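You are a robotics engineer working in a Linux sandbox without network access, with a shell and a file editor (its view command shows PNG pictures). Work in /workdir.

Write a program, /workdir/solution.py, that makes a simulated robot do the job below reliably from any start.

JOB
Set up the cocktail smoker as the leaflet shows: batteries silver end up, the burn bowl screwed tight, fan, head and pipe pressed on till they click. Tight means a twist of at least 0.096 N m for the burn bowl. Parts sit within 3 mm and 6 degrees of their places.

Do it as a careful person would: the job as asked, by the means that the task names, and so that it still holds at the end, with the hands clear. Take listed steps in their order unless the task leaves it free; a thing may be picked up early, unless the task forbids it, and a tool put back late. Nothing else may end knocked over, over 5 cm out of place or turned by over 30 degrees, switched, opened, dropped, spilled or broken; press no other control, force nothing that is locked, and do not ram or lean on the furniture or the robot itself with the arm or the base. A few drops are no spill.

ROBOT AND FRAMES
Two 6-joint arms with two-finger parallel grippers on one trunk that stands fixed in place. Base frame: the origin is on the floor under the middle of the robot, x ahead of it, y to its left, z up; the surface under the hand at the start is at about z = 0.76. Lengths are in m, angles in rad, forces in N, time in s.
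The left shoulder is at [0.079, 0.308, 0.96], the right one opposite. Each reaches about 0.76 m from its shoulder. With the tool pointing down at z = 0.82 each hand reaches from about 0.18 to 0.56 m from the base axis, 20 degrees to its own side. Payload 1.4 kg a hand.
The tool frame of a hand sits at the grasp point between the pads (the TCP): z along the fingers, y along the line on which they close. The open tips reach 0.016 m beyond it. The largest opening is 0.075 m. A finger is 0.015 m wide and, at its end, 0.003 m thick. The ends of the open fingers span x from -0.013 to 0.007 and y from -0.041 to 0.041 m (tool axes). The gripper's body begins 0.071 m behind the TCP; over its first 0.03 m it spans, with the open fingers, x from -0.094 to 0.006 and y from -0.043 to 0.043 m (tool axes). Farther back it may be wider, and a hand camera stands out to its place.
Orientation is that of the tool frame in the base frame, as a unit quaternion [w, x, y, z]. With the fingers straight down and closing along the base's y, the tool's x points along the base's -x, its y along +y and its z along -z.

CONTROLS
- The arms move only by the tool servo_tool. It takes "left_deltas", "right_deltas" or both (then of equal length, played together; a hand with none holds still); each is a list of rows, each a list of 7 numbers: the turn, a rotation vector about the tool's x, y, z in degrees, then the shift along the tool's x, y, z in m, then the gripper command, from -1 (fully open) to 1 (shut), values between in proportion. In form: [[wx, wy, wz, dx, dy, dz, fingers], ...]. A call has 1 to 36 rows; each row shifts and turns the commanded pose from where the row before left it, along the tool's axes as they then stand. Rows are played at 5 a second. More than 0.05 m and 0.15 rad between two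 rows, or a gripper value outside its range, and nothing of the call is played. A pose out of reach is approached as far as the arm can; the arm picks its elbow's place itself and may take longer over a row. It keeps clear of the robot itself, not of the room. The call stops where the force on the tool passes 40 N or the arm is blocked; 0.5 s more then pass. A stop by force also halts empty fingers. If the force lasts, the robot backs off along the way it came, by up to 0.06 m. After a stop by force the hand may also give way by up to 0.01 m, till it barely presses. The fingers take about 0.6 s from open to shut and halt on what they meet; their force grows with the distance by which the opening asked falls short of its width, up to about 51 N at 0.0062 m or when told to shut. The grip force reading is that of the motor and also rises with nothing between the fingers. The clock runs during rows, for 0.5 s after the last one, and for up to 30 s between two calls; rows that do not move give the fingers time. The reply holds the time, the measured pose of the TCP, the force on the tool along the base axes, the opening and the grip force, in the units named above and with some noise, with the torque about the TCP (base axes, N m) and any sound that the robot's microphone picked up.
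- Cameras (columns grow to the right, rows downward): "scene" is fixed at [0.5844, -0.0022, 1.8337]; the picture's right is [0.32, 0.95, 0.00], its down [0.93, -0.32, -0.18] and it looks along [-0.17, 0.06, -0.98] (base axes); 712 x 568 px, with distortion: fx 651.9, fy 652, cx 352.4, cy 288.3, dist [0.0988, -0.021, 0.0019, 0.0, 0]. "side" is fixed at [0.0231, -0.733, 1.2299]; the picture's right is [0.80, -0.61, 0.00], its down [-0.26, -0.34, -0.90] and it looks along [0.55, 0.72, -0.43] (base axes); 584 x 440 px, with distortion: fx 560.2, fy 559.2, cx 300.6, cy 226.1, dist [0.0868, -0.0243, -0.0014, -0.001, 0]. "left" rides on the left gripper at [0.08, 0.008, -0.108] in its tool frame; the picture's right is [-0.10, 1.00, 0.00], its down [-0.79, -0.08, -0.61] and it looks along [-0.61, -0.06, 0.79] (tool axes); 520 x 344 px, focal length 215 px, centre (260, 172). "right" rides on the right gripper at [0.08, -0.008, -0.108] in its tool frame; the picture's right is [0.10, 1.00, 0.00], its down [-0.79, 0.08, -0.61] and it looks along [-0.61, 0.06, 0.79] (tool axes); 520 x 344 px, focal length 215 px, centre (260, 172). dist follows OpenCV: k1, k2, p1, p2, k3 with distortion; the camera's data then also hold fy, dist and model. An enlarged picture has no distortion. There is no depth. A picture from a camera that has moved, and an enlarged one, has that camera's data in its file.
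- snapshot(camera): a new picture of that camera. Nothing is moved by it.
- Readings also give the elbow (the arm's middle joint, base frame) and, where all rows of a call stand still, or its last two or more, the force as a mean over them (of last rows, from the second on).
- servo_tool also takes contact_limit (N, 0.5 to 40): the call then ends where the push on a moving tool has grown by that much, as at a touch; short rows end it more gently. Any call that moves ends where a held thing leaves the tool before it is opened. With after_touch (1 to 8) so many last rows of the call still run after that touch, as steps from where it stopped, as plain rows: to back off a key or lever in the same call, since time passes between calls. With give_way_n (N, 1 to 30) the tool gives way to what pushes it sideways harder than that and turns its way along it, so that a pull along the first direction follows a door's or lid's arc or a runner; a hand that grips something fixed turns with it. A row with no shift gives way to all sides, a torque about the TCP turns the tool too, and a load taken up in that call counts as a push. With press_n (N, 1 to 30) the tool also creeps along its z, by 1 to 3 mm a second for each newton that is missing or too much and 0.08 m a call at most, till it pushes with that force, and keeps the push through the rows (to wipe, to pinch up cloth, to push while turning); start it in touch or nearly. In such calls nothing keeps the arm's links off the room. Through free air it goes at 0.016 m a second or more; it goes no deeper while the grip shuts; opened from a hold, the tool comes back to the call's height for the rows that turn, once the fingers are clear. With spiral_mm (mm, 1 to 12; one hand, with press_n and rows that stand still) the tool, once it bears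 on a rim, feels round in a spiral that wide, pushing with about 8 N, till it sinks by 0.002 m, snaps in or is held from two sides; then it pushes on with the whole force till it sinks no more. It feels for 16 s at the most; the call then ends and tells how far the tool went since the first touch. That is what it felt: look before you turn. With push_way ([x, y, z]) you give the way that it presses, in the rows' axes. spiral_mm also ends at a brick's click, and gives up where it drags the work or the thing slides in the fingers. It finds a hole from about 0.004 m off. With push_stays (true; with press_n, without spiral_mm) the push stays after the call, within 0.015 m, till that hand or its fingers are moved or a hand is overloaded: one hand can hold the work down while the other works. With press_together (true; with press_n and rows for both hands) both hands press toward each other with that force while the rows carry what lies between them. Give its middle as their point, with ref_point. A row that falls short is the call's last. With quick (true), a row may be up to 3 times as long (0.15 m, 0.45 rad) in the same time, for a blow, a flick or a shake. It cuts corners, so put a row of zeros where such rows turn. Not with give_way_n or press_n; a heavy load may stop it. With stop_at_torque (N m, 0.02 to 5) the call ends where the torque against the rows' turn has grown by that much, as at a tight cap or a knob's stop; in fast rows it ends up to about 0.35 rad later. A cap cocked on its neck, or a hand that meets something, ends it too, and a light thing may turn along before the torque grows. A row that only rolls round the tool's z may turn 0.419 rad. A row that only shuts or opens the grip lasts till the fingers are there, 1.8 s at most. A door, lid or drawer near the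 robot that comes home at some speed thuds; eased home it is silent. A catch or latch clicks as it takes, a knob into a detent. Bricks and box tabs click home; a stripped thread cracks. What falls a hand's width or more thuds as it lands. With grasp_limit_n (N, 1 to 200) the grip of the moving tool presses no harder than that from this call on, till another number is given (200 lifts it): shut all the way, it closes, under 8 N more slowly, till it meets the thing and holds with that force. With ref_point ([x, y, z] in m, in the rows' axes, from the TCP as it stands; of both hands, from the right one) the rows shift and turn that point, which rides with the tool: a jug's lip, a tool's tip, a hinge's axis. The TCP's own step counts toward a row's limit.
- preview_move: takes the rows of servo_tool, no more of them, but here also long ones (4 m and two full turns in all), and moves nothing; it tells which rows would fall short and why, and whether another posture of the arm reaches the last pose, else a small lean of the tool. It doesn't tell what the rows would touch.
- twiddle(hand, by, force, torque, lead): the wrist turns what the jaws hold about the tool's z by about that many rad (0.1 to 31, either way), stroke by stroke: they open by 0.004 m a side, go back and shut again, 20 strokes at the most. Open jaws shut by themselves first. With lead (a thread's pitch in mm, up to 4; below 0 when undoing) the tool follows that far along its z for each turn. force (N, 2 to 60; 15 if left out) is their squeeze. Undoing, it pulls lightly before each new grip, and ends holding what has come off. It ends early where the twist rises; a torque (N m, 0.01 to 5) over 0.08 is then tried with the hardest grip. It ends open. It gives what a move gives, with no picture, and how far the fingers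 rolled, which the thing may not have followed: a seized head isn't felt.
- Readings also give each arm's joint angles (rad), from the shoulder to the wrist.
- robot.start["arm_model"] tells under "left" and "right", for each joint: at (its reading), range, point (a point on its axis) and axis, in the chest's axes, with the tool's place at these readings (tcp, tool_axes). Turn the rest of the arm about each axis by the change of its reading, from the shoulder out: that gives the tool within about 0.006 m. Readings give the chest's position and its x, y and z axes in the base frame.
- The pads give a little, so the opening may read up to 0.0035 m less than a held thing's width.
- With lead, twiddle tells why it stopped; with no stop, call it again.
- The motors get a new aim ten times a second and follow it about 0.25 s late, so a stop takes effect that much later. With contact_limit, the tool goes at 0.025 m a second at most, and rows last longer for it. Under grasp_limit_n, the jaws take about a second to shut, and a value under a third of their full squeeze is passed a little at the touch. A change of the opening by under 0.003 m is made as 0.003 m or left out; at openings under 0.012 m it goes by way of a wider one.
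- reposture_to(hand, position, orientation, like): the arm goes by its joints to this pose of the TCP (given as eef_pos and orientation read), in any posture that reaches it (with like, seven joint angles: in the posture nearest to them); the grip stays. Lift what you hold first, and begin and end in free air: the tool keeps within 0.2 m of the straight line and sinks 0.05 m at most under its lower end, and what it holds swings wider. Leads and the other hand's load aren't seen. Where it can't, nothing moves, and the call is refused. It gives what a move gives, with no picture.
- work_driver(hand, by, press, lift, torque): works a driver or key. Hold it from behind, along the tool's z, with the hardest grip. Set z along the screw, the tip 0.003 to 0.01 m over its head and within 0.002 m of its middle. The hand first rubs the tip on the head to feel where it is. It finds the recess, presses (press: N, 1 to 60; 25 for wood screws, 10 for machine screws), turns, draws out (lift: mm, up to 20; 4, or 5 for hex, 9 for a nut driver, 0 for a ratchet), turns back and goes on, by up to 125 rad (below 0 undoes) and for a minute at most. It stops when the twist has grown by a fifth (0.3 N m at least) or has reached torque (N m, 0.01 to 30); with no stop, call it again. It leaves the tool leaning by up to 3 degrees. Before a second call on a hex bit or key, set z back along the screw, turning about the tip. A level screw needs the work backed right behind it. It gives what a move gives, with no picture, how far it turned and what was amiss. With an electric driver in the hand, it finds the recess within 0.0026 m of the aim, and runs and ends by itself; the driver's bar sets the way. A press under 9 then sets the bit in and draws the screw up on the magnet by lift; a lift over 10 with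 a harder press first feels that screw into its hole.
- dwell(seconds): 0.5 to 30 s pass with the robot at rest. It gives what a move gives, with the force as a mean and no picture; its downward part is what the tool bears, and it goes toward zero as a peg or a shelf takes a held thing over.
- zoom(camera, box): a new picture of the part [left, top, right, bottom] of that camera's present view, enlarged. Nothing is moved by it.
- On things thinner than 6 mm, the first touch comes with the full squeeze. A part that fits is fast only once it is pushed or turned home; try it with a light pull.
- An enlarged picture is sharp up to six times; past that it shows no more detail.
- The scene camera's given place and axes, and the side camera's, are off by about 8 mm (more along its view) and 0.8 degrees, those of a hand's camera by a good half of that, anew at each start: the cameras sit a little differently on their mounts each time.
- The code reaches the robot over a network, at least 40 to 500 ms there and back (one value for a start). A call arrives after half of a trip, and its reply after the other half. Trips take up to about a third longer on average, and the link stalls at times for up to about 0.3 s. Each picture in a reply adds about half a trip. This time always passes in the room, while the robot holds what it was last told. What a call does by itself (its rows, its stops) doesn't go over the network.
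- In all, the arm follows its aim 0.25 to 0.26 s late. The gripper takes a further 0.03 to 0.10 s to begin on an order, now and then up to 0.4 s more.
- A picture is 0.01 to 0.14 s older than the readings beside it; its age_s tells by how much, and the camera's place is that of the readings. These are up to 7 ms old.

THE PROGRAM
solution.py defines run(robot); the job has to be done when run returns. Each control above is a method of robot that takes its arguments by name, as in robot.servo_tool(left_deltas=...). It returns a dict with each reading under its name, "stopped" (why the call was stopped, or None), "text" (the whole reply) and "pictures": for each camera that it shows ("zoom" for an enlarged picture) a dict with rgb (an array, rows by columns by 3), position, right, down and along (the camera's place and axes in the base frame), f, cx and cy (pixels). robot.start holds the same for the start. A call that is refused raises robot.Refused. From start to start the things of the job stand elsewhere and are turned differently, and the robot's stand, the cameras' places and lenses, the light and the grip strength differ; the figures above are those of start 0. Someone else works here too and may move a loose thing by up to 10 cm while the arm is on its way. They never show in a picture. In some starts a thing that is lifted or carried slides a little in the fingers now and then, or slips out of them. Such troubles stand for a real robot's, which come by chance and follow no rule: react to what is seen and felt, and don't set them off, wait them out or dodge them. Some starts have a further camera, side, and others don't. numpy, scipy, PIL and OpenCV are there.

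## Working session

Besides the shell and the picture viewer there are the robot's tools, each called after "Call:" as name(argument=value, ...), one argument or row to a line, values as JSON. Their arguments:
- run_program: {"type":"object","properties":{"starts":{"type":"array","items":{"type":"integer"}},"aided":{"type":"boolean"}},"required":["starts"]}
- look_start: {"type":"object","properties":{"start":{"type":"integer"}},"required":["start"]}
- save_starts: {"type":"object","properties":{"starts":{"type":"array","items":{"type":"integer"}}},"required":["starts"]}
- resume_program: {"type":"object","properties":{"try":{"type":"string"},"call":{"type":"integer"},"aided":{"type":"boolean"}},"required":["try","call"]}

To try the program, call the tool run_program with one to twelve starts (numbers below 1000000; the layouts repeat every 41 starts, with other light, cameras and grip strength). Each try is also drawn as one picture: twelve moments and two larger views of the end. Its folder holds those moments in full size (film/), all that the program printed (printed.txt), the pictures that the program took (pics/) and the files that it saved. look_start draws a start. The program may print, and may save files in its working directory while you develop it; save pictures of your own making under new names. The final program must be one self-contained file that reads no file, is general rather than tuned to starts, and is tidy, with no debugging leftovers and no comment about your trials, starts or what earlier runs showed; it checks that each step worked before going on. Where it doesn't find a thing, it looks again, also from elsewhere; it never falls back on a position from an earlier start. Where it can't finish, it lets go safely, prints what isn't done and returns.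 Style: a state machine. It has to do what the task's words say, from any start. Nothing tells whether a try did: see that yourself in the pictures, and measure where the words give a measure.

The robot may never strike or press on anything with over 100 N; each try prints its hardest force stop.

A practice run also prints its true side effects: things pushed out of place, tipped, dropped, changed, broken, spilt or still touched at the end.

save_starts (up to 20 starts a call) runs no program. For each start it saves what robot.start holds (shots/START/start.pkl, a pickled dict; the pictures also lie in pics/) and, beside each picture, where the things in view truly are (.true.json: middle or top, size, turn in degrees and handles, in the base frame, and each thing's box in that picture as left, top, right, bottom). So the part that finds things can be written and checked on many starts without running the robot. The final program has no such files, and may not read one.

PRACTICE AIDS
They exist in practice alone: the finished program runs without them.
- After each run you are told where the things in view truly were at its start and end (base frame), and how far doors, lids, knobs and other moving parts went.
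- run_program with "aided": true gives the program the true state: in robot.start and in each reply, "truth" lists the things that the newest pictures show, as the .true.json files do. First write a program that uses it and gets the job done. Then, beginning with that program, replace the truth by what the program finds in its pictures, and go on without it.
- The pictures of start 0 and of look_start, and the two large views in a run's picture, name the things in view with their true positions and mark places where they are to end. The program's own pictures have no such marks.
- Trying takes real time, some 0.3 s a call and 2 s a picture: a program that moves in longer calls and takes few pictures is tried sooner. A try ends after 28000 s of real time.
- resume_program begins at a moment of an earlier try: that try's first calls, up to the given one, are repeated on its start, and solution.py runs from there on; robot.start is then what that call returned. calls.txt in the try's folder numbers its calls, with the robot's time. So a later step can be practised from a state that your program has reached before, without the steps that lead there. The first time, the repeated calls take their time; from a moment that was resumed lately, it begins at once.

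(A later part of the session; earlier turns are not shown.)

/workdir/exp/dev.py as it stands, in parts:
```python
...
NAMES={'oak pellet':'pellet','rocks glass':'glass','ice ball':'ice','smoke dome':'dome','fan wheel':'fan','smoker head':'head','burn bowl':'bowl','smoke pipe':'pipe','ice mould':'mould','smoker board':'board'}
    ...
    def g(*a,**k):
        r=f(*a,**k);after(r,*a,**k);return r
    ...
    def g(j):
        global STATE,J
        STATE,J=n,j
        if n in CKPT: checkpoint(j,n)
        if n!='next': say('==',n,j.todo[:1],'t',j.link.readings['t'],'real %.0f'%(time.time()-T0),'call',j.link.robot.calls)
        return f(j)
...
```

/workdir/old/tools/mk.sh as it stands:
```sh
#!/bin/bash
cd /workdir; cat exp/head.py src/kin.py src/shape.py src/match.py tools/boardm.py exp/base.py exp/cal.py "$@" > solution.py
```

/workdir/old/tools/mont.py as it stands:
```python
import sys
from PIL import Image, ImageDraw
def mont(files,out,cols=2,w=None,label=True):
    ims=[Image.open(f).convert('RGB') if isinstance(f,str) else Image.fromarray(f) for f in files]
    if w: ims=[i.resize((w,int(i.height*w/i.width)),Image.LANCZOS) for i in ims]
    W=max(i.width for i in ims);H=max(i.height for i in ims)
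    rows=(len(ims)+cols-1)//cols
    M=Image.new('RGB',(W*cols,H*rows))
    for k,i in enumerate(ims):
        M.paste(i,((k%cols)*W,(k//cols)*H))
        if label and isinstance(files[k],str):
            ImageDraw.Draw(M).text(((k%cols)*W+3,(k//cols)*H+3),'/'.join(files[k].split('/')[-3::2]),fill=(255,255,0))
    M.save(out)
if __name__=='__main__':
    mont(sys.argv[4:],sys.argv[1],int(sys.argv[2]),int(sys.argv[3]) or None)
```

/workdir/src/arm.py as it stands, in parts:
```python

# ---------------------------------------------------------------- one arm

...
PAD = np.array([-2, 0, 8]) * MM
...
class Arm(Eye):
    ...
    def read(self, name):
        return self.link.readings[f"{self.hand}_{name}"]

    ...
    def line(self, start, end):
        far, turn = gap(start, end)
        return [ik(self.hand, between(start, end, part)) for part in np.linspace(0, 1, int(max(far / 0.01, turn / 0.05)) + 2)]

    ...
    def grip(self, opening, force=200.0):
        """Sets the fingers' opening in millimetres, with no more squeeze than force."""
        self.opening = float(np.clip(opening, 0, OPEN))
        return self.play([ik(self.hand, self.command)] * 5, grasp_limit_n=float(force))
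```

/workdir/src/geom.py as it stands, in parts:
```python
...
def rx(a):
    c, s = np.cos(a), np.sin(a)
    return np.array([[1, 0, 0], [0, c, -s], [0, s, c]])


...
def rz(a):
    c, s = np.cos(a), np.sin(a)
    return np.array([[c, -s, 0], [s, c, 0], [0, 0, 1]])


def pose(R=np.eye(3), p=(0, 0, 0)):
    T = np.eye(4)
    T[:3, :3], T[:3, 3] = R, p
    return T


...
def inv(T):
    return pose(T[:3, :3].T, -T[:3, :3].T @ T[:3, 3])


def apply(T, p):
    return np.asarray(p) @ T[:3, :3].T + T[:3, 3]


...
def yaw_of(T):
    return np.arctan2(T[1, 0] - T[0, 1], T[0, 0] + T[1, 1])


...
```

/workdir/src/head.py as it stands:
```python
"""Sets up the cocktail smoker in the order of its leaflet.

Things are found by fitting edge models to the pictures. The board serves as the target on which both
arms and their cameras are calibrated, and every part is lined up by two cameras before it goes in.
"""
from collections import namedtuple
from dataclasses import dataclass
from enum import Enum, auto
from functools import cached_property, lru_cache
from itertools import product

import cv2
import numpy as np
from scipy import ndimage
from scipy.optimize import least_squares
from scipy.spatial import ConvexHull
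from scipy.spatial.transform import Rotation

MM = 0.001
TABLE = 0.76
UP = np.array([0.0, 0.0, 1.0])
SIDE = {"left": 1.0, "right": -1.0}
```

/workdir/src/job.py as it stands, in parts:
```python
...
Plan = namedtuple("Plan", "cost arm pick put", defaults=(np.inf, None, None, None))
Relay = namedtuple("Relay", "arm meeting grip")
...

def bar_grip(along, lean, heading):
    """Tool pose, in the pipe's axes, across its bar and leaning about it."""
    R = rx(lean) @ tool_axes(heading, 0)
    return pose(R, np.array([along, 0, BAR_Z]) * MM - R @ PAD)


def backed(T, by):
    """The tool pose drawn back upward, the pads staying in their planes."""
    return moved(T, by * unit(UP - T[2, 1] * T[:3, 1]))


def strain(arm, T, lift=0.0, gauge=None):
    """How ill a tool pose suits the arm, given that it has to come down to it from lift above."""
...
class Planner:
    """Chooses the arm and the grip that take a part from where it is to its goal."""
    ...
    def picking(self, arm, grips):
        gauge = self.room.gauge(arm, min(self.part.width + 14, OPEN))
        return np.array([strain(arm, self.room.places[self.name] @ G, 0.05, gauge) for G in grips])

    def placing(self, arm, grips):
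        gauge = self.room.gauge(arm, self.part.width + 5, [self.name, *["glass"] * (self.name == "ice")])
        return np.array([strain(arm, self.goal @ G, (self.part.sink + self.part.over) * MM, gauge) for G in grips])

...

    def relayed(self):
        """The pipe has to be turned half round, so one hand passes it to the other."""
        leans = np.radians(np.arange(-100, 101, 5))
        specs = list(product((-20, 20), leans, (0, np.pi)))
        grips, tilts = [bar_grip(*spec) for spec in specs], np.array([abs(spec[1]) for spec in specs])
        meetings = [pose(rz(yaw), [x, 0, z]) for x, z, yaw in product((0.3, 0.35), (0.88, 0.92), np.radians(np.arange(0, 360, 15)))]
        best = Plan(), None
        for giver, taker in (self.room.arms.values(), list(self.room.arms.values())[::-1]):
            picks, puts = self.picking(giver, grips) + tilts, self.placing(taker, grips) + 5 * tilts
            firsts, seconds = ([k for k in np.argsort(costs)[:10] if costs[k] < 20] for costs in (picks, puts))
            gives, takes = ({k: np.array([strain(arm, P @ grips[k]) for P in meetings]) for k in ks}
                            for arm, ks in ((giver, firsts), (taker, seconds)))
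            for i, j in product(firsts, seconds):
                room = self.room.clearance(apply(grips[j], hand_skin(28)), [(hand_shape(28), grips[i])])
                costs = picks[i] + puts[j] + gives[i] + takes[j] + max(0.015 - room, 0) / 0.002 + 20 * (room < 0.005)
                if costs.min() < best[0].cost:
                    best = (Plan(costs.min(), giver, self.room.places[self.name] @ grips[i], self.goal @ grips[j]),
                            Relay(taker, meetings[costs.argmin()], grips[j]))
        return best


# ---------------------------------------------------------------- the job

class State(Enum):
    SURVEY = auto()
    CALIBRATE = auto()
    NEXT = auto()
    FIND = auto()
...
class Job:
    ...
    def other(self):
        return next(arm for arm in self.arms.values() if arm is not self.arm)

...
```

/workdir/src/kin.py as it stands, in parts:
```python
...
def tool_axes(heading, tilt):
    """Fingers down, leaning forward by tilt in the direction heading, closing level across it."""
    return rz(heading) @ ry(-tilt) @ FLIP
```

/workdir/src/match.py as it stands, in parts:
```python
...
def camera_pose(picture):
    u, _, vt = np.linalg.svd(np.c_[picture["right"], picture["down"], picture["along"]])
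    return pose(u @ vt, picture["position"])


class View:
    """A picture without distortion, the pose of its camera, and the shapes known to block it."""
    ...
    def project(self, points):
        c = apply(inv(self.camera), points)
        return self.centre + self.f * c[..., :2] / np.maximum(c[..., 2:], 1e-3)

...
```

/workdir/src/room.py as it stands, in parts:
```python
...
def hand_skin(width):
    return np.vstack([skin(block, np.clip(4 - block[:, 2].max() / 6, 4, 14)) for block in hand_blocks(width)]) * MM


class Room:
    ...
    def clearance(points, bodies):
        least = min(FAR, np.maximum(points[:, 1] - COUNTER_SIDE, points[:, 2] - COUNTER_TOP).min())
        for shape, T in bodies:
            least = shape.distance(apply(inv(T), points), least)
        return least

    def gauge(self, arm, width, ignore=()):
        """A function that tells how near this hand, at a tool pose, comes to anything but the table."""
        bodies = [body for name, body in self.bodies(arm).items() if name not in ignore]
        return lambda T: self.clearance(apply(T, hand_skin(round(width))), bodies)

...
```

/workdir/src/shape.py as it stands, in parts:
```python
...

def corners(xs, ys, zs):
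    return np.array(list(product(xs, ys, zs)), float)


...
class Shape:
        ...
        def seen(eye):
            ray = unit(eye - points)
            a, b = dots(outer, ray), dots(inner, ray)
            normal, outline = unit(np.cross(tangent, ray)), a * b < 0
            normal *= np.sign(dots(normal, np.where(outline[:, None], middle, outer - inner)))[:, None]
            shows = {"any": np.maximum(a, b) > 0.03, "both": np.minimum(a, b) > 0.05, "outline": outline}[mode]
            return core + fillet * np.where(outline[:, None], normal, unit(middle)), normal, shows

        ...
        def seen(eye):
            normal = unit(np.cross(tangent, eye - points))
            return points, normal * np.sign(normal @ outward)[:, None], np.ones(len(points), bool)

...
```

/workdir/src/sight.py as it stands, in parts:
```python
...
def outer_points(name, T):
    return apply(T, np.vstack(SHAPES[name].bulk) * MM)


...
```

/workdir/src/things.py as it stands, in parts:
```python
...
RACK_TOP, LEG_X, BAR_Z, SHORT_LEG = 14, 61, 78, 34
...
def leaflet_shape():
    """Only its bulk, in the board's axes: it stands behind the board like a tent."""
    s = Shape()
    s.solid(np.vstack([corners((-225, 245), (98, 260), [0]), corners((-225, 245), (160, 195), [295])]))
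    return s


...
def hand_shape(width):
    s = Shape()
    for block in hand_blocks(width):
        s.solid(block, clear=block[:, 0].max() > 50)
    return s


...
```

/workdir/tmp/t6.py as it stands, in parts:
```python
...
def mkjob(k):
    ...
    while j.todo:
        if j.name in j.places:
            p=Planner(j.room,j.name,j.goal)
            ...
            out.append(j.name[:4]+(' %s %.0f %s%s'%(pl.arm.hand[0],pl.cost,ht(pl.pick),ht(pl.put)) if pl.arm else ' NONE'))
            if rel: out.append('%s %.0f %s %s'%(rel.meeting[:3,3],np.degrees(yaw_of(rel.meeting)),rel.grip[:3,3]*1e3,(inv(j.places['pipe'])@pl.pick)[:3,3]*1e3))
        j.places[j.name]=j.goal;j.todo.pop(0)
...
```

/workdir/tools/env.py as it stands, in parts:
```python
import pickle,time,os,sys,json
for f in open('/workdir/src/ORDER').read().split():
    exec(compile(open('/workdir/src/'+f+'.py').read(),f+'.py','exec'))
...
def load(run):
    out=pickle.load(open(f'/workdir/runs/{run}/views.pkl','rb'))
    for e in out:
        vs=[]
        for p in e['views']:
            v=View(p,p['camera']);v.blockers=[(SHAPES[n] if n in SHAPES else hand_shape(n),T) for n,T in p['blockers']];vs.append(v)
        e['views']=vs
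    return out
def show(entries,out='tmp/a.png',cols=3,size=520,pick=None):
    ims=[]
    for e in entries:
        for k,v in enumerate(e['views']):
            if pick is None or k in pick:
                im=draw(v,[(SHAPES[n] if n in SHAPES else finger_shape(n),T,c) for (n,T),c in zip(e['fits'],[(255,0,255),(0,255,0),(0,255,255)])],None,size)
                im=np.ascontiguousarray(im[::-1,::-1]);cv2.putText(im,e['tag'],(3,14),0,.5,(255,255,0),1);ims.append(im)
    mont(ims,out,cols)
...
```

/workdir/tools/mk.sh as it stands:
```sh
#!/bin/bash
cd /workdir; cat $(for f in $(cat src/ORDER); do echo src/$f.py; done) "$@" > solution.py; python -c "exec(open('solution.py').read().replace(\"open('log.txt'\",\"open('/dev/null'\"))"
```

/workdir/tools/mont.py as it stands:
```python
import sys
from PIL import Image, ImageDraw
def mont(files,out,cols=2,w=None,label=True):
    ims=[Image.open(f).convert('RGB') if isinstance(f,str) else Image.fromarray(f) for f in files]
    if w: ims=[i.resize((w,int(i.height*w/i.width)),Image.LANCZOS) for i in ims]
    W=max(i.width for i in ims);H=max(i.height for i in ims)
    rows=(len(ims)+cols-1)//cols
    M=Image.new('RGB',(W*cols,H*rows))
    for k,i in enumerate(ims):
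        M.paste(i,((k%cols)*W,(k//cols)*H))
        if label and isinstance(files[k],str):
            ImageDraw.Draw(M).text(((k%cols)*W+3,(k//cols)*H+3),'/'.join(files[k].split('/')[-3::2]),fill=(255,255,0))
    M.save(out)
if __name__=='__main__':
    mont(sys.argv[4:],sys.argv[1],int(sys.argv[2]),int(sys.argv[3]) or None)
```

```bash
cd /workdir && cat > tmp/t7.py <<'E'
exec(open('/workdir/tmp/t6.py').read().split("if __name__")[0])
for k in range(12):
    j=mkjob(k)
    while j.name!='pipe':
        j.places[j.name]=j.goal;j.todo.pop(0)
    if 'pipe' not in j.places: print(k,'no pipe');continue
    p=Planner(j.room,'pipe',j.goal);P=j.places['pipe']
    print(k,P[:2,3],'yaw %.0f'%np.degrees(yaw_of(P)),'in board',(inv(j.places['board'])@P)[:2,3]*1e3)
    leans=np.arange(-80,81,10)
    a=j.arms['right'];g=j.room.gauge(a,24)
    for al in (-20,20):
      for h in (0,np.pi):
        G=[bar_grip(al,np.radians(l),h) for l in leans];c=p.picking(a,G);i=c.argmin()
        ok=[(l,round(g(P@x)*1e3)) for l,x,cc in zip(leans,G,c) if np.isfinite(cc)]
        print('   pick',al,round(h),'%.0f'%c[i],leans[i],[(int(a_),b) for a_,b in ok])
E
python tmp/t7.py | head -70
```

```text
0 [ 0.62 -0.34] yaw 72 in board [340.78 101.02]
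   pick -20 0 1 -20 [(-80, 6), (-70, 6), (-60, 5), (-50, 5), (-40, 5), (-30, 5), (-20, 6)]
   pick -20 3 3 -70 [(-80, 6), (-70, 6), (-60, 5), (-50, 5), (-40, 5), (-30, 5), (-20, 6)]
   pick 20 0 2 -40 [(-80, 6), (-70, 6), (-60, 5), (-50, 5), (-40, 5), (-30, 3), (-20, -8)]
   pick 20 3 3 -70 [(-80, 6), (-70, 6), (-60, 5), (-50, 5), (-40, 5), (-30, 5), (-20, 6)]
1 [ 0.72 -0.33] yaw 81 in board [333.95 181.73]
   pick -20 0 1 -80 [(-80, 6), (-70, 6), (-60, 5), (-50, 5), (-40, 5)]
   pick -20 3 1 -80 [(-80, 6), (-70, 6), (-60, 5), (-50, 5), (-40, -1)]
   pick 20 0 27 -80 [(-80, -10), (-70, -11), (-60, -19), (-50, -26), (-40, -26)]
   pick 20 3 2 -80 [(-80, 6), (-70, 6), (-60, 5), (-50, 5), (-40, -5)]
2 [ 0.64 -0.21] yaw 88 in board [326.08  89.92]
   pick -20 0 2 -40 [(-80, 6), (-70, 6), (-60, 5), (-50, 5), (-40, 5), (-30, 5)]
   pick -20 3 2 -70 [(-80, 6), (-70, 6), (-60, 5), (-50, 5), (-40, 5), (-30, 5), (-20, 6)]
   pick 20 0 2 -30 [(-80, 6), (-70, 6), (-60, 5), (-50, 5), (-40, 5), (-30, 5)]
   pick 20 3 3 -70 [(-80, 6), (-70, 6), (-60, 5), (-50, 5), (-40, 5), (-30, 5), (-20, 6)]
3 [ 0.71 -0.35] yaw 101 in board [328.78 200.42]
   pick -20 0 30 -40 [(-80, -37), (-70, -36), (-60, -32), (-50, -26), (-40, -9)]
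   pick -20 3 29 -50 [(-80, -30), (-70, -30), (-60, -22), (-50, -15)]
   pick 20 0 24 -80 [(-80, 3), (-70, 3), (-60, -2), (-50, -9), (-40, -21)]
   pick 20 3 2 -40 [(-80, 6), (-70, 6), (-60, 5), (-50, 5), (-40, 5)]
4 [ 0.62 -0.25] yaw 86 in board [327.59  88.3 ]
   pick -20 0 1 -20 [(-80, 6), (-70, 6), (-60, 5), (-50, 5), (-40, 5), (-30, 5), (-20, 6)]
   pick -20 3 2 -70 [(-80, 6), (-70, 6), (-60, 5), (-50, 5), (-40, 5), (-30, 5), (-20, 6)]
   pick 20 0 1 -20 [(-80, 6), (-70, 6), (-60, 5), (-50, 5), (-40, 5), (-30, 5), (-20, 6)]
   pick 20 3 3 -70 [(-80, 6), (-70, 6), (-60, 5), (-50, 5), (-40, 5), (-30, 5), (-20, 6)]
5 [ 0.68 -0.34] yaw 53 in board [327.96 199.37]
   pick -20 0 32 -40 [(-80, -33), (-70, -29), (-60, -30), (-50, -29), (-40, -26)]
   pick -20 3 37 -80 [(-80, -31), (-70, -32), (-60, -36)]
   pick 20 0 42 -50 [(-80, -60), (-70, -59), (-60, -58), (-50, -54)]
   pick 20 3 44 -80 [(-80, -51), (-70, -50), (-60, -50)]
6 [ 0.64 -0.31] yaw 101 in board [337.13 116.84]
   pick -20 0 3 -70 [(-80, 6), (-70, 6), (-60, 5), (-50, 5), (-40, 5), (-30, 5), (-20, 6)]
   pick -20 3 2 -30 [(-80, 6), (-70, 6), (-60, 5), (-50, 5), (-40, 5), (-30, 5)]
   pick 20 0 2 -70 [(-80, 6), (-70, 6), (-60, 5), (-50, 5), (-40, 5), (-30, 5), (-20, 6)]
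   pick 20 3 2 -40 [(-80, 6), (-70, 6), (-60, 5), (-50, 5), (-40, 5), (-30, 5)]
7 [ 0.66 -0.21] yaw 110 in board [340.16 108.04]
   pick -20 0 2 -80 [(-80, 6), (-70, 6), (-60, 5), (-50, 5), (-40, 5), (-30, 5)]
   pick -20 3 1 -80 [(-80, 6), (-70, 6), (-60, 5), (-50, 5), (-40, 5), (-30, 5)]
   pick 20 0 2 -70 [(-80, 6), (-70, 6), (-60, 5), (-50, 5), (-40, 5), (-30, 5)]
   pick 20 3 2 -40 [(-80, 6), (-70, 6), (-60, 5), (-50, 5), (-40, 5), (-30, 5)]
8 [ 0.73 -0.23] yaw 70 in board [332.38 180.25]
   pick -20 0 27 -50 [(-80, -13), (-70, -13), (-60, -12), (-50, -11)]
   pick -20 3 4 -80 [(-80, 3), (-70, 1), (-60, -7), (-50, -17), (-40, -18)]
   pick 20 0 37 -60 [(-80, -41), (-70, -40), (-60, -40)]
   pick 20 3 30 -80 [(-80, -13), (-70, -15), (-60, -22), (-50, -33)]
9 [ 0.7  -0.27] yaw 102 in board [339.78 156.09]
   pick -20 0 2 -80 [(-80, 6), (-70, 6), (-60, 5), (-50, 5), (-40, 5)]
   pick -20 3 1 -80 [(-80, 6), (-70, 6), (-60, 5), (-50, 5), (-40, 5)]
   pick 20 0 2 -80 [(-80, 6), (-70, 6), (-60, 5), (-50, 5), (-40, 5), (-30, -4)]
   pick 20 3 1 -80 [(-80, 6), (-70, 6), (-60, 5), (-50, 5), (-40, 5)]
10 [ 0.68 -0.23] yaw 91 in board [344.33 126.47]
   pick -20 0 1 -80 [(-80, 6), (-70, 6), (-60, 5), (-50, 5), (-40, 5), (-30, 5)]
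   pick -20 3 2 -80 [(-80, 6), (-70, 6), (-60, 5), (-50, 5), (-40, 5), (-30, 5)]
   pick 20 0 1 -80 [(-80, 6), (-70, 6), (-60, 5), (-50, 5), (-40, 5)]
   pick 20 3 2 -80 [(-80, 6), (-70, 6), (-60, 5), (-50, 5), (-40, 5), (-30, 5)]
11 [ 0.62 -0.34] yaw 77 in board [342.22 109.14]
   pick -20 0 1 -20 [(-80, 6), (-70, 6), (-60, 5), (-50, 5), (-40, 5), (-30, 5), (-20, 6)]
   pick -20 3 2 -70 [(-80, 6), (-70, 6), (-60, 5), (-50, 5), (-40, 5), (-30, 5), (-20, 6)]
   pick 20 0 2 -40 [(-80, 6), (-70, 6), (-60, 5), (-50, 5), (-40, 5), (-30, 5), (-20, -10)]
   pick 20 3 3 -70 [(-80, 6), (-70, 6), (-60, 5), (-50, 5), (-40, 5), (-30, 5), (-20, 6)]
```

```bash
cd /workdir && cat > tmp/t8.py <<'E'
exec(open('/workdir/tmp/t6.py').read().split("if __name__")[0])
import glob
for k in range(12):
    j=mkjob(k);seen=None
    for f in glob.glob(f'shots/{k}/pics/*.true.json'):
        x=json.load(open(f));x=x if isinstance(x,list) else x['things']
        for t in x:
            if t['name'] not in NAMES and t['name'] not in('battery','parts holder') or t['name']=='leaflet': seen=t
    B=j.places['board']
    print(k,B[:2,3],'%.0f'%np.degrees(yaw_of(B)),seen and (seen['name'],apply(inv(B),seen.get('centre',[0,0,0]))*1e3,seen.get('size'),seen.get('yaw')))
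ims=[]
for k in (1,3,5,8):
    j=mkjob(k);p=j.link.robot.start['pictures']['scene'];v=View(p,camera_pose(p))
    im=np.ascontiguousarray(np.uint8(v.rgb));px=v.project(outer_points('leaflet',j.places['board']))
    for a in px:
        for b in px: cv2.line(im,tuple(a.astype(int)),tuple(b.astype(int)),(255,0,255),1)
    ims.append(im[300:568,0:620])
mont(ims,'tmp/a.png',2)
E
python tmp/t8.py
```

```text
0 [0.55 0.01] -94 None
1 [0.56 0.01] -93 ('hibiscus bottle', array([728.41,  -7.89,  33.  ]), [0.048, 0.048, 0.106], 0.0)
2 [0.52 0.11] -85 ('leaflet', array([  8.1 , 172.95, 145.  ]), [0.42, 0.136, 0.29], -84.0)
3 [ 0.54 -0.01] -95 ('leaflet', array([ -0.52, 166.59, 145.  ]), [0.42, 0.136, 0.29], -94.0)
4 [0.53 0.08] -89 ('leaflet', array([  1.07, 176.01, 145.  ]), [0.42, 0.136, 0.29], -88.0)
5 [0.52 0.  ] -96 ('leaflet', array([  7.41, 168.7 , 145.  ]), [0.42, 0.136, 0.29], -98.0)
6 [0.54 0.03] -92 None
7 [0.52 0.12] -84 ('hibiscus bottle', array([727.46,  -5.07,  33.  ]), [0.048, 0.048, 0.106], 9.0)
8 [0.52 0.09] -86 ('hibiscus bottle', array([727.58,  -2.76,  33.  ]), [0.048, 0.048, 0.106], 7.0)
9 [0.54 0.07] -89 None
10 [0.52 0.1 ] -85 ('leaflet', array([  7.41, 164.98, 145.  ]), [0.42, 0.136, 0.29], -83.0)
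11 [0.53 0.01] -94 ('leaflet', array([  6.8 , 160.87, 145.  ]), [0.42, 0.136, 0.29], -94.0)
```

View /workdir/tmp/a.png

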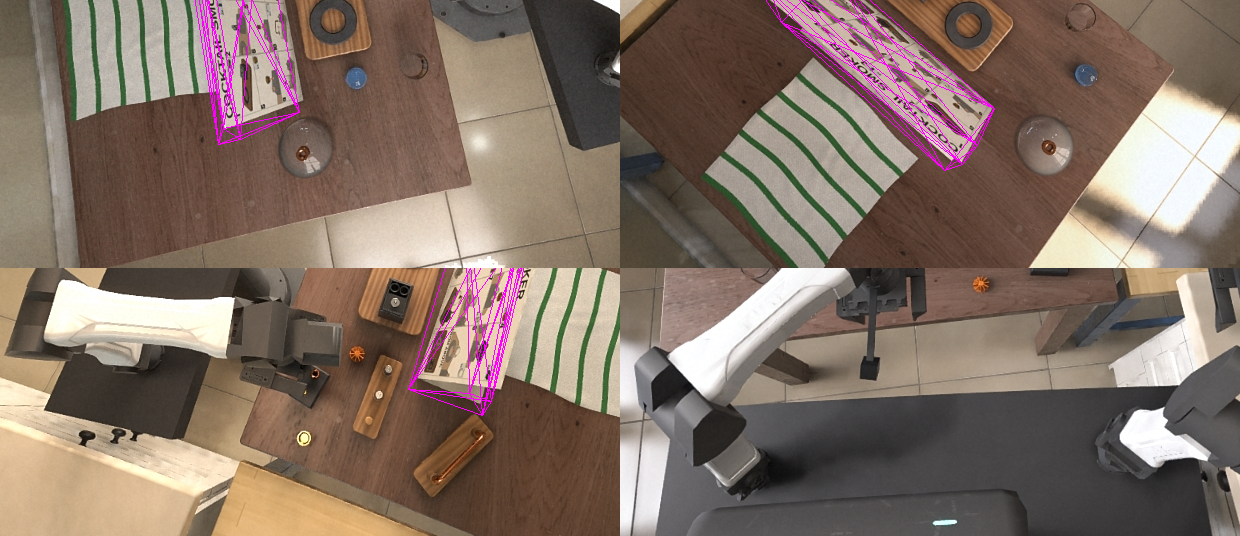

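```bash
cd /workdir && cat > tools/ed.py <<'E'
def sub(f,a,b,n=1):
    f='/workdir/src/'+f+'.py' if '/' not in f else f
    s=open(f).read();assert s.count(a)>=1,(f,a);open(f,'w').write(s.replace(a,b) if n==0 else s.replace(a,b,n))
def cut(f,a,b,new):
    f='/workdir/src/'+f+'.py' if '/' not in f else f
    s=open(f).read();i=s.index(a);j=s.index(b,i+1) if b else len(s);open(f,'w').write(s[:i]+new+s[j:])
E
python - <<'E'
exec(open('/workdir/tools/ed.py').read())
sub('things','corners((-225, 245), (98, 260), [0]), corners((-225, 245), (160, 195), [295])','corners((-222, 224), (92, 250), [0]), corners((-222, 224), (155, 190), [295])')
cut('job','def bar_grip','def backed','''def bar_grip(along, lean, heading, tilt):
    """Tool pose, in the pipe's axes, across its bar: tilted along it and leaning about it."""
    R = rx(lean) @ tool_axes(heading, tilt)
    return pose(R, np.array([along, 0, BAR_Z]) * MM - R @ PAD)


''')
cut('job','    def relayed','# ------','''    def relayed(self):
        """The pipe has to be turned half round, so one hand passes it to the other."""
        specs = corners((-20, 20), np.radians(np.arange(-100, 101, 10)), (0, np.pi), np.radians((-30, -15, 0, 15, 30, 45)))
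        grips, skew = [bar_grip(*spec) for spec in specs], np.abs(specs[:, [1, 3]])
        meetings = [pose(rz(yaw), [x, 0, z]) for x, z, yaw in product((0.3, 0.36), (0.9,), np.radians(np.arange(0, 360, 15)))]
        best = Plan(), None
        for giver, taker in (self.room.arms.values(), list(self.room.arms.values())[::-1]):
            picks, puts = self.picking(giver, grips) + skew @ [1, 2], self.placing(taker, grips) + skew @ [4, 6]
            firsts, seconds = ([k for k in np.argsort(costs)[:60] if costs[k] < 20] for costs in (picks, puts))
            if not firsts or not seconds:
                continue
            gives, takes = (np.array([[costs[k] + strain(arm, P @ grips[k]) for P in meetings] for k in ks])
                            for arm, costs, ks in ((giver, picks, firsts), (taker, puts, seconds)))
            totals = gives[:, None] + takes
            for a, b in zip(*np.unravel_index(totals.min(2).argsort(None), totals.shape[:2])):
                if totals[a, b].min() >= best[0].cost:
                    break
                first, second = grips[firsts[a]], grips[seconds[b]]
                room = self.room.clearance(apply(second, hand_skin(28)), [(hand_shape(28), first)])
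                cost = totals[a, b].min() + max(0.015 - room, 0) / 0.002
                if room > 0.005 and cost < best[0].cost:
                    best = (Plan(cost, giver, self.room.places[self.name] @ first, self.goal @ second),
                            Relay(taker, meetings[totals[a, b].argmin()], second))
        return best


''')
s=open('/workdir/tmp/t6.py').read().replace("if j.name in j.places:","if j.name in j.places and j.name=='pipe':").replace("pl.pick)[:3,3]*1e3))","pl.pick)[:3,3]*1e3)+str(rel.grip[:3,2])+str((inv(j.places['pipe'])@pl.pick)[:3,2]))")
open('/workdir/tmp/t6.py','w').write(s)
E
python tmp/t6.py
```

```text
Traceback (most recent call last):
  File "/workdir/tmp/t6.py", line 25, in <module>
    pl,rel=p.relayed() if j.name=='pipe' else (p.direct(),None)
           ~~~~~~~~~^^
  File "job.py", line 94, in relayed
TypeError: corners() takes 3 positional arguments but 4 were given
```

```bash
cd /workdir && python - <<'E'
exec(open('/workdir/tools/ed.py').read())
sub('shape','''def corners(xs, ys, zs):
    return np.array(list(product(xs, ys, zs)), float)''','''def corners(*values):
    return np.array(list(product(*values)), float)''')
E
python tmp/t6.py
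```

```text
0 4s pipe r 13 (-18 50)(-4 40) | [0.3 0.  0.9] -150 [18.   -5.14 84.13] [-18.     6.13  83.14][ 0.    0.64 -0.77][ 0.   -0.77 -0.64]
1 4s pipe r 11 (-9 50)(-3 40) | [0.3 0.  0.9] -150 [18.   -5.14 84.13] [-18.     6.13  83.14][ 0.    0.64 -0.77][ 0.   -0.77 -0.64]
2 4s pipe r 11 (-2 50)(5 30) | [0.3 0.  0.9] -150 [18.   -4.   84.93] [-18.     6.13  83.14][ 0.    0.5  -0.87][ 0.   -0.77 -0.64]
3 2s pipe r 9 (-8 52)(-5 40) | [0.3 0.  0.9] -150 [18.   -5.14 84.13] [-16.     5.52  82.63][ 0.    0.64 -0.77][-0.26 -0.74 -0.62]
4 3s pipe r 11 (-4 50)(1 30) | [0.3 0.  0.9] -150 [18.   -4.   84.93] [-18.     6.13  83.14][ 0.    0.5  -0.87][ 0.   -0.77 -0.64]
5 3s pipe r 28 (-14 42)(-6 80) | [0.3 0.  0.9] 180 [18.   -7.88 79.39] [-20.14   5.3   84.32][ 0.    0.98 -0.17][ 0.26 -0.62 -0.74]
6 3s pipe r 9 (-8 52)(-2 40) | [0.3 0.  0.9] -150 [18.   -5.14 84.13] [-16.     5.52  82.63][ 0.    0.64 -0.77][-0.26 -0.74 -0.62]
7 3s pipe r 9 (3 61)(6 30) | [0.3 0.  0.9] -150 [18.   -4.   84.93] [-16.     6.24  81.6 ][ 0.    0.5  -0.87][-0.26 -0.84 -0.48]
8 4s pipe r 22 (-3 61)(27 42) | [0.3 0.  0.9] -165 [20.14 -5.3  84.32] [-20.14   7.14  82.12][-0.26  0.62 -0.74][ 0.26 -0.84 -0.48]
9 3s pipe r 9 (-5 61)(1 30) | [0.3 0.  0.9] -150 [18.   -4.   84.93] [-16.     6.24  81.6 ][ 0.    0.5  -0.87][-0.26 -0.84 -0.48]
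10 3s pipe r 10 (1 50)(5 30) | [0.3 0.  0.9] -150 [18.   -4.   84.93] [-18.     6.13  83.14][ 0.    0.5  -0.87][ 0.   -0.77 -0.64]
11 3s pipe r 12 (-13 50)(-4 40) | [0.3 0.  0.9] -150 [18.   -5.14 84.13] [-18.     6.13  83.14][ 0.    0.64 -0.77][ 0.   -0.77 -0.64]
```

```bash
cd /workdir && tools/mk.sh exp/dev.py
```

```text
(no output)
```

Call:
run_program(
  starts=[0,2],
)

```text
start 0: the program ran to its end; ended at 214 s after 165 calls; force stops 0; side effects: none; picture: runs/015_start0/film.png
truly, at the start (base frame, m): battery middle [0.517, -0.176, 0.799], turned -90.0 degrees; battery middle [0.516, -0.228, 0.799], turned -90.0 degrees; oak pellet middle [0.516, -0.28, 0.789], turned -90.0 degrees; rocks glass middle [0.466, 0.255, 0.792], turned -93.0 degrees; ice ball middle [0.486, 0.369, 0.783], turned -103.0 degrees; smoke dome middle [0.651, 0.307, 0.825], turned -105.0 degrees; fan wheel middle [0.439, -0.176, 0.767], turned -88.0 degrees; smoker head middle [0.402, -0.26, 0.782], turned -96.0 degrees; burn bowl middle [0.377, -0.368, 0.773], turned -105.0 degrees; smoke pipe middle [0.623, -0.338, 0.815], turned 72.0 degrees; parts holder middle [0.516, -0.228, 0.774], turned -90.0 degrees; ice mould middle [0.486, 0.369, 0.765], turned -103.0 degrees; smoker board middle [0.546, 0.009, 0.806], turned -94.0 degrees; parts holder middle [0.623, -0.339, 0.791], turned -108.0 degrees
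truly, at the end (base frame, m): battery middle [0.552, -0.055, 0.829], turned -76.0 degrees; battery middle [0.531, -0.053, 0.829], turned -73.0 degrees; oak pellet middle [0.515, -0.28, 0.789], turned -89.0 degrees; rocks glass middle [0.466, 0.255, 0.792], turned -93.0 degrees; ice ball middle [0.486, 0.369, 0.783], turned -103.0 degrees; smoke dome middle [0.651, 0.307, 0.825], turned -105.0 degrees; fan wheel middle [0.416, -0.114, 0.767], turned -86.0 degrees; smoker head middle [0.402, -0.26, 0.782], turned -96.0 degrees; burn bowl middle [0.377, -0.368, 0.773], turned -105.0 degrees; smoke pipe middle [0.623, -0.338, 0.815], turned 72.0 degrees; parts holder middle [0.515, -0.228, 0.774], turned -89.0 degrees; smoker board middle [0.546, 0.009, 0.806], turned -94.0 degrees; parts holder middle [0.623, -0.339, 0.791], turned -108.0 degrees; leaflet middle [0.721, -0.013, 0.905], turned -95.0 degrees; ice mould middle [0.486, 0.369, 0.765], turned -103.0 degrees
Not done: fan, head, bowl, pellet, glass, ice, dome, pipe

start 2: the program ran to its end; ended at 356 s after 281 calls; force stops 3, the hardest at 46 N; side effects: none; picture: runs/015_start2/film.png
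truly, at the start (base frame, m): battery middle [0.518, -0.104, 0.799], turned -74.0 degrees; battery middle [0.532, -0.154, 0.799], turned -74.0 degrees; oak pellet middle [0.546, -0.204, 0.789], turned -74.0 degrees; rocks glass middle [0.337, 0.311, 0.792], turned -90.0 degrees; ice ball middle [0.464, 0.449, 0.783], turned -121.0 degrees; smoke dome middle [0.519, 0.323, 0.825], turned -80.0 degrees; fan wheel middle [0.385, -0.079, 0.767], turned -57.0 degrees; smoker head middle [0.421, -0.212, 0.782], turned -61.0 degrees; burn bowl middle [0.484, -0.287, 0.773], turned -99.0 degrees; smoke pipe middle [0.637, -0.21, 0.815], turned 88.0 degrees; saucer middle [0.276, -0.767, 0.93], turned -175.0 degrees; smoker board middle [0.519, 0.107, 0.806], turned -85.0 degrees; top left island unit drawer middle [0.031, -0.714, 0.783], slid to 0.0 (shut 0.0, open 0.475); hibiscus bottle middle [0.577, -0.619, 0.793], turned 8.0 degrees; parts holder middle [0.532, -0.154, 0.774], turned -74.0 degrees; leaflet middle [0.692, 0.114, 0.905], turned -84.0 degrees
truly, at the end (base frame, m): battery middle [0.521, 0.031, 0.829], turned -60.0 degrees; battery middle [0.501, 0.03, 0.829], turned -69.0 degrees; oak pellet middle [0.546, -0.206, 0.789], turned -73.0 degrees; rocks glass middle [0.337, 0.311, 0.792], turned -90.0 degrees; ice ball middle [0.464, 0.449, 0.783], turned -121.0 degrees; smoke dome middle [0.519, 0.323, 0.825], turned -80.0 degrees; fan wheel middle [0.511, -0.001, 0.849], turned -41.0 degrees; smoker head middle [0.511, 0.011, 0.857], turned -90.0 degrees; burn bowl middle [0.484, -0.287, 0.773], turned -99.0 degrees; smoke pipe middle [0.637, -0.21, 0.815], turned 88.0 degrees; parts holder middle [0.637, -0.211, 0.791], turned -92.0 degrees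; parts holder middle [0.531, -0.156, 0.774], turned -73.0 degrees; smoker board middle [0.511, 0.093, 0.806], turned -90.0 degrees; leaflet middle [0.692, 0.114, 0.905], turned -84.0 degrees; hibiscus bottle middle [0.577, -0.619, 0.793], turned 8.0 degrees; lime bottle middle [0.669, -0.611, 0.793], turned 10.0 degrees
truly, parts that move: top left island unit drawer slides from 0 (shut) to 475 (open) mm: 0 at the start, 0 to 0 on the way, 0 at the end
Not done: bowl, pellet, glass, ice, dome, pipe
```

```bash
cd /workdir; tail -n 28 runs/015_start0/log.txt | cut -c1-170; echo; cut -c1-170 runs/015_start2/log.txt | sed -n '5,200p'
```

```text
  settle True [-0.06 -0.4  -0.61]
  locate second battery 0.81 135 moved [-0.1 0.3 -0.2 deg | 1.0 -0.2 0.1 mm] goal [-0.2 0.2 19.5 deg | 1.4 0.1 35.2 mm] 3
  settle True [0.19 0.18 0.66]
  locate second battery 0.81 132 moved [0.3 -0.4 0.0 deg | -0.2 0.1 0.3 mm] goal [0.4 -0.2 19.5 deg | -0.4 0.2 36.7 mm] 3
== insert ['second battery'] t 184.9 real 213 call 147
    play [0.1 -0.3 19.3 deg | 1.9 0.6 28.4 mm] F [-0.5  0.   0.5] M [-0.03, 0.0, -0.02] w 12.9
    play [0.2 -0.0 19.9 deg | -0.7 -0.3 0.6 mm] F [-4.1 -2.3  0.8] M [-0.02, -0.02, -0.05] w 12.9
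== press ['second battery'] t 191.7 real 221 call 149
    play [-0.0 -0.3 19.9 deg | -0.4 -1.0 0.2 mm] F [1.1  0.08 6.73] M [0.03, 0.0, 0.01] w 12.9
    play [-0.2 -0.3 20.1 deg | -0.2 -1.4 -0.6 mm] F [-0.56 -1.07  9.13] M [0.06, -0.03, -0.04] w 12.9
    play [-0.3 -0.3 20.1 deg | 0.5 -1.6 -1.4 mm] F [-1.35 -0.99 14.52] M [0.05, -0.07, -0.02] w 12.9
    play [0.2 -0.2 20.1 deg | -1.0 -0.3 0.8 mm] F [-1.6 -1.3  2.5] M [0.02, -0.01, 0.0] w 12.9
    play [0.0 -0.2 19.5 deg | 1.3 1.0 1.7 mm] F [-0.2 -1.3 -0.4] M [-0.01, 0.01, 0.01] w 12.9
== release ['second battery'] t 200.3 real 234 call 154
  grip (22.2,) 22.9 0.1
== check ['second battery'] t 204.2 real 237 call 156
  grip (75.0,) 75.0 0.0
  locate second battery 0.82 106 moved [-0.1 -0.3 0.0 deg | 0.4 -0.4 -0.4 mm] goal [-0.1 -0.3 0.0 deg | 0.4 -0.4 -0.4 mm] 3
== approach ['fan'] t 206.2 real 242 call 163
  plan ('right', '3.4', '(3 20)', '(18 20)')
  locate fan 0.14 159 moved [1.6 -6.7 -4.8 deg | 18.6 9.5 12.4 mm] 1
== find ['fan'] t 213.6 real 249 call 165
== give_up ['fan'] t 213.6 real 249 call 165
end
  first battery[0.0 0.0 0.0 deg | 62.6 10.2 43.7 mm]
  second battery[0.0 0.0 0.0 deg | 62.6 -10.2 43.7 mm]
  board
  [550.73  29.42 760.  ]

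== approach ['first battery'] t 83.5 real 99 call 63
  plan ('right', '4.9', '(17 30)', '(45 30)')
  locate first battery 0.83 73 moved [0.1 -0.1 -0.0 deg | 0.6 1.9 -2.1 mm] 1
  locate first battery 0.85 75 moved [0.4 -0.3 -0.6 deg | 2.2 0.3 0.5 mm] 1
== grasp ['first battery'] t 93.6 real 109 call 67
  settle True [-0.71  0.4  -1.43]
  grip (0, 35) 12.6 30.0
== carry ['first battery'] t 102.7 real 117 call 72
== align ['first battery'] t 111.9 real 127 call 74
  locate first battery 0.80 153 moved [-0.4 0.2 -0.6 deg | 2.1 -2.6 -0.2 mm] goal [-0.0 0.2 38.9 deg | 1.0 -0.7 50.6 mm] 2
  settle True [-0.02  0.22 -0.04]
  locate first battery 0.81 155 moved [-0.4 -0.1 0.0 deg | 0.4 -0.3 -1.4 mm] goal [-0.4 -0.2 38.6 deg | 0.3 0.0 34.3 mm] 2
== insert ['first battery'] t 121.3 real 143 call 92
    play [0.2 -0.1 38.9 deg | -0.8 0.0 32.0 mm] F [3.3 2.5 2. ] M [0.0, 0.02, 0.0] w 12.6
    play [0.2 -0.1 38.9 deg | 2.4 1.0 1.0 mm] F [-0.2  0.6  0.2] M [-0.07, 0.0, 0.01] w 12.6
== press ['first battery'] t 127.6 real 151 call 94
    play [-0.1 -0.1 38.9 deg | 2.1 0.2 -2.9 mm] F [1.27 0.81 4.63] M [0.01, 0.05, 0.0] w 12.6
    play [-0.5 -0.0 38.9 deg | 2.1 -0.1 -4.8 mm] F [-1.5  -1.32  8.63] M [-0.03, 0.0, -0.01] w 12.6
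    play [0.2 0.2 39.0 deg | 1.0 1.1 -2.9 mm] F [-3.6 -3.5  3.8] M [0.01, 0.01, 0.02] w 12.6
    play [0.2 0.1 38.8 deg | -0.3 0.4 -1.9 mm] F [-2.4 -2.7  1.1] M [0.01, 0.01, -0.01] w 12.6
== release ['first battery'] t 133.9 real 160 call 98
  grip (22.2,) 22.0 0.1
== check ['first battery'] t 137.7 real 164 call 100
  grip (75.0,) 74.5 0.0
  locate first battery 0.75 111 moved [-0.2 0.6 -0.0 deg | -0.1 0.1 -0.2 mm] goal [-0.2 0.6 -0.0 deg | -0.1 0.1 -0.2 mm] 2
== approach ['second battery'] t 139.6 real 168 call 106
  plan ('right', '5.2', '(17 30)', '(25 30)')
  locate second battery 0.79 82 moved [-0.4 -0.6 -0.8 deg | 3.6 -0.0 -2.9 mm] 1
  locate second battery 0.75 83 moved [0.5 -0.0 0.2 deg | -0.3 0.8 0.3 mm] 1
== grasp ['second battery'] t 148.1 real 176 call 110
  settle True [-0.16  0.93 -0.12]
  grip (0, 35) 12.6 29.8
== carry ['second battery'] t 157.6 real 184 call 115
== align ['second battery'] t 161.7 real 189 call 116
  locate second battery 0.80 149 moved [-0.4 -0.2 -0.4 deg | 3.3 -2.0 0.3 mm] goal [-0.2 -0.1 19.5 deg | 3.2 -1.9 53.0 mm] 2
  settle True [-0.37  0.51  0.35]
  locate second battery 0.87 151 moved [-0.2 0.7 -0.2 deg | 0.6 0.5 0.3 mm] goal [-0.3 0.6 19.2 deg | -0.1 0.4 36.4 mm] 2
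== insert ['second battery'] t 169.7 real 203 call 130
    play [0.0 -0.1 19.0 deg | 0.6 0.0 28.7 mm] F [ 3.1  2.5 -0.3] M [0.03, 0.03, 0.02] w 12.6
    play [-0.1 -0.2 19.0 deg | 0.2 -0.3 0.8 mm] F [0.4 0.9 0.9] M [-0.01, 0.04, -0.02] w 12.6
== press ['second battery'] t 175.9 real 210 call 132
    play [-0.2 -0.2 19.1 deg | -0.1 -0.7 -1.3 mm] F [-0.73 -1.15  3.94] M [0.01, 0.02, 0.01] w 12.6
    play [-0.2 -0.1 19.1 deg | -0.3 -1.2 -2.6 mm] F [-1.   -1.43  8.45] M [0.05, 0.03, -0.03] w 12.6
    play [0.1 -0.1 19.1 deg | -0.3 0.1 -0.6 mm] F [-3.7 -3.4  1.5] M [-0.01, 0.03, -0.02] w 12.6
    play [-0.4 -0.2 18.8 deg | 2.1 0.9 0.2 mm] F [-2.4 -1.3 -0.2] M [-0.03, -0.01, -0.02] w 12.6
== release ['second battery'] t 182.2 real 220 call 136
  grip (22.2,) 22.7 0.0
== check ['second battery'] t 185.9 real 223 call 138
  grip (75.0,) 74.9 0.2
  locate second battery 0.74 103 moved [1.0 0.7 -0.0 deg | 0.0 0.7 -0.4 mm] goal [1.0 0.7 -0.0 deg | 0.0 0.7 -0.4 mm] 2
== approach ['fan'] t 187.9 real 227 call 144
  plan ('right', '3.8', '(35 25)', '(55 25)')
  locate fan 0.91 153 moved [-0.4 -0.1 -0.2 deg | 0.1 0.1 -1.1 mm] 1
  locate fan 0.83 151 moved [-0.5 0.0 0.1 deg | -1.2 2.0 0.1 mm] 1
== grasp ['fan'] t 197.6 real 238 call 148
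  settle True [-0.99  0.19 -0.32]
  grip (0, 45) 30.8 49.8
== carry ['fan'] t 208.5 real 248 call 154
== align ['fan'] t 213.8 real 255 call 156
  locate fan 0.79 195 moved [-0.3 -0.1 0.4 deg | 0.8 -1.0 -0.4 mm] goal [0.1 -0.7 120.1 deg | 2.0 4.1 24.8 mm] 2
  settle False [-1.28 -0.57 -1.12]
  locate fan 0.75 187 moved [0.1 -0.4 -0.4 deg | 0.1 -3.6 -0.9 mm] goal [0.1 0.1 120.0 deg | 3.5 0.6 10.4 mm] 2
  settle True [-0.1  -0.48 -0.55]
  locate fan 0.74 188 moved [0.0 -0.0 -0.0 deg | -0.1 0.4 0.1 mm] goal [0.2 -0.2 119.9 deg | 0.2 -0.4 12.1 mm] 2
== insert ['fan'] t 227.8 real 281 call 180
    play [0.1 -0.0 120.3 deg | -0.3 -0.3 3.8 mm] F [-2.9 -1.8 -1.3] M [-0.04, 0.0, -0.02] w 30.8
    play [-0.1 -0.0 120.2 deg | 0.0 0.0 -0.0 mm] F [-1.6 -0.8  0.4] M [-0.04, 0.01, -0.01] w 30.8
== press ['fan'] t 232.9 real 287 call 182
    play [0.0 -0.3 120.2 deg | 0.1 0.0 -1.8 mm] F [2.22 0.57 7.17] M [-0.03, 0.06, 0.01] w 30.8
    play [-0.1 -0.2 120.0 deg | -0.4 -0.4 -3.0 mm] F [ 1.71  0.41 10.83] M [0.02, 0.04, 0.01] w 30.8
   !! right None ['heard: snap']
    play [-0.5 -0.2 119.9 deg | 0.3 -1.0 -5.3 mm] F [-1.91 -0.93 12.23] M [-0.03, -0.01, -0.03] w 30.8
    play [-0.0 -0.5 119.9 deg | 0.1 -0.2 -2.4 mm] F [-7.  -4.6 -0.3] M [0.01, -0.02, 0.02] w 30.8
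    play [0.1 -0.6 119.9 deg | 2.5 1.0 -1.6 mm] F [-4.1 -2.6 -1.9] M [-0.02, -0.02, -0.06] w 30.8
== release ['fan'] t 241.3 real 303 call 187
  grip (40,) 39.9 0.0
== check ['fan'] t 245.9 real 307 call 189
  grip (75.0,) 74.9 0.0
  locate fan 0.81 264 moved [0.1 -0.4 12.6 deg | -0.1 -0.0 -1.0 mm] goal [0.1 -0.4 12.6 deg | -0.1 -0.0 -1.0 mm] 2
== approach ['head'] t 248.5 real 311 call 195
  plan ('right', '4.8', '(50 30)', '(25 30)')
  locate head 0.89 138 moved [-0.2 -0.0 -0.8 deg | 0.2 -1.4 -2.5 mm] 1
  locate head 0.90 157 moved [-0.2 -0.3 -0.2 deg | -2.0 0.7 -0.1 mm] 1
== grasp ['head'] t 257.6 real 320 call 199
  settle True [-1.26 -0.74 -0.31]
  grip (0, 60) 16.4 50.0
== carry ['head'] t 266.8 real 328 call 204
== align ['head'] t 272.7 real 337 call 205
  locate head 0.69 226 moved [3.5 1.7 1.9 deg | -0.5 1.3 -3.7 mm] goal [3.4 1.7 2.1 deg | -1.3 1.1 17.3 mm] 2
  settle False [-4.98 -4.57 -5.24]
  locate head 0.67 233 moved [0.2 0.4 0.5 deg | -0.0 -1.5 1.5 mm] goal [-0.0 0.2 0.3 deg | 4.1 -6.8 5.2 mm] 2
  settle False [-7.85 -6.19 -4.9 ]
  locate head 0.66 226 moved [0.4 0.4 -0.1 deg | -1.2 1.2 1.2 mm] goal [0.1 0.2 -0.3 deg | 4.3 -7.1 5.2 mm] 2
  settle False [-7.11 -5.37 -4.74]
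  locate head 0.68 220 moved [-0.0 0.5 -0.0 deg | -0.5 0.4 0.9 mm] goal [0.0 0.4 -0.2 deg | 4.3 -7.2 5.2 mm] 2
  settle False [-7.15 -4.47 -4.1 ]
  locate head 0.65 220 moved [0.2 0.1 -0.1 deg | 0.5 0.5 0.3 mm] goal [0.2 0.5 -0.0 deg | 4.4 -7.0 5.2 mm] 2
  settle False [-8.44 -7.03 -7.57]
== insert ['head'] t 322.5 real 445 call 258
    play [-0.8 -0.6 -0.0 deg | 6.8 -10.4 -4.8 mm] F [-0.8 -0.1 24.5] M [0.28, 0.03, -0.02] w 16.4
    play [-0.2 -0.3 0.0 deg | 6.2 -9.2 1.1 mm] F [-0.2 -0.2 23.3] M [0.31, 0.09, 0.0] w 16.4
== press ['head'] t 325.8 real 452 call 260
    play [-0.7 -0.8 0.1 deg | 6.7 -10.3 -4.6 mm] F [-0.35  0.31 25.11] M [0.25, 0.02, -0.01] w 16.4
    play [-0.7 -0.8 0.3 deg | 6.5 -9.6 -6.2 mm] F [-1.37 -0.25 29.45] M [0.27, -0.04, -0.03] w 16.4
    play [-0.7 -0.7 0.3 deg | 6.1 -9.8 -7.2 mm] F [-2.72 -1.6  32.55] M [0.32, -0.06, -0.03] w 16.4
    play [-0.6 -0.7 0.5 deg | 5.5 -9.0 -8.6 mm] F [-2.4 -0.5 36.6] M [0.28, -0.09, -0.09] w 16.4
   !! right stopped in row 5 (right hand): the force on the tool passed its limit at 46 N (the readings are from after the stop); the commanded pose is now the measured o
    play [2.8 1.5 0.1 deg | -2.5 4.1 8.5 mm] F [-2.6 -2.6  0.8] M [0.0, -0.03, 0.0] w 16.4
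   !! right stopped in row 10 (right hand): the force on the tool passed its limit at 44 N (the readings are from after the stop); the commanded pose is now the measured 
    play [1.8 0.5 0.8 deg | 0.1 0.8 -5.8 mm] F [-6.3 -4.   4.2] M [0.37, -0.22, -0.1] w 16.4
   !! right stopped in row 8 (right hand): the force on the tool passed its limit at 43 N (the readings are from after the stop); the commanded pose is now the measured o
    play [1.9 0.6 0.7 deg | -0.5 2.9 -3.1 mm] F [-2.  -0.6  4.7] M [-0.18, 0.2, -0.04] w 16.4
   !! right None ['stops so far: 3, the hardest at 46 N']
    play [0.2 -0.4 0.7 deg | 3.1 -2.7 -15.1 mm] F [-0.7  2.3 24.7] M [0.38, -0.12, 0.03] w 16.4
== release ['head'] t 341.5 real 491 call 268
   !! right None ['stops so far: 3, the hardest at 46 N']
  grip (26,) 26.6 0.1
   !! right None ['stops so far: 3, the hardest at 46 N']
== check ['head'] t 345.0 real 497 call 270
   !! right None ['stops so far: 3, the hardest at 46 N']
  grip (75.0,) 74.5 0.2
  locate head 0.83 150 moved [-0.4 -0.7 -0.1 deg | 0.2 0.3 -1.4 mm] goal [-0.4 -0.7 -0.1 deg | 0.2 0.3 -1.4 mm] 2
== approach ['bowl'] t 346.6 real 505 call 279
  plan ('right', '2.8', '(10 25)', '(35 25)')
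   !! right None ['stops so far: 3, the hardest at 46 N']
  locate bowl 0.00 0 moved [0.0 0.0 0.0 deg | 0.0 0.0 0.0 mm] 1
== find ['bowl'] t 355.7 real 517 call 281
== give_up ['bowl'] t 355.7 real 517 call 281
end
  first battery[0.0 0.0 0.0 deg | 62.6 10.2 43.7 mm]
  second battery[0.0 0.0 0.0 deg | 62.6 -10.2 43.7 mm]
  fan[0.0 0.0 0.0 deg | 94.0 0.0 82.0 mm]
  head[0.0 0.0 0.0 deg | 82.0 0.0 73.7 mm]
  board
  [517.83 108.96 760.  ]
```

```bash
cd /workdir && cat > tmp/v.py <<'E'
exec(open('/workdir/tools/env.py').read())
run,pat=sys.argv[1:3];sel=eval(sys.argv[3]) if len(sys.argv)>3 else slice(None)
es=[e for e in load(run) if pat in e['tag']]
es=[es[i] for i in sel] if isinstance(sel,(list,tuple)) else es[sel]
show(es,cols=int(sys.argv[4]) if len(sys.argv)>4 else 3,size=int(sys.argv[5]) if len(sys.argv)>5 else 440)
E
python tmp/v.py 015_start2 'head align' '[0,1]' 2 560
```

```text
(no output)
```

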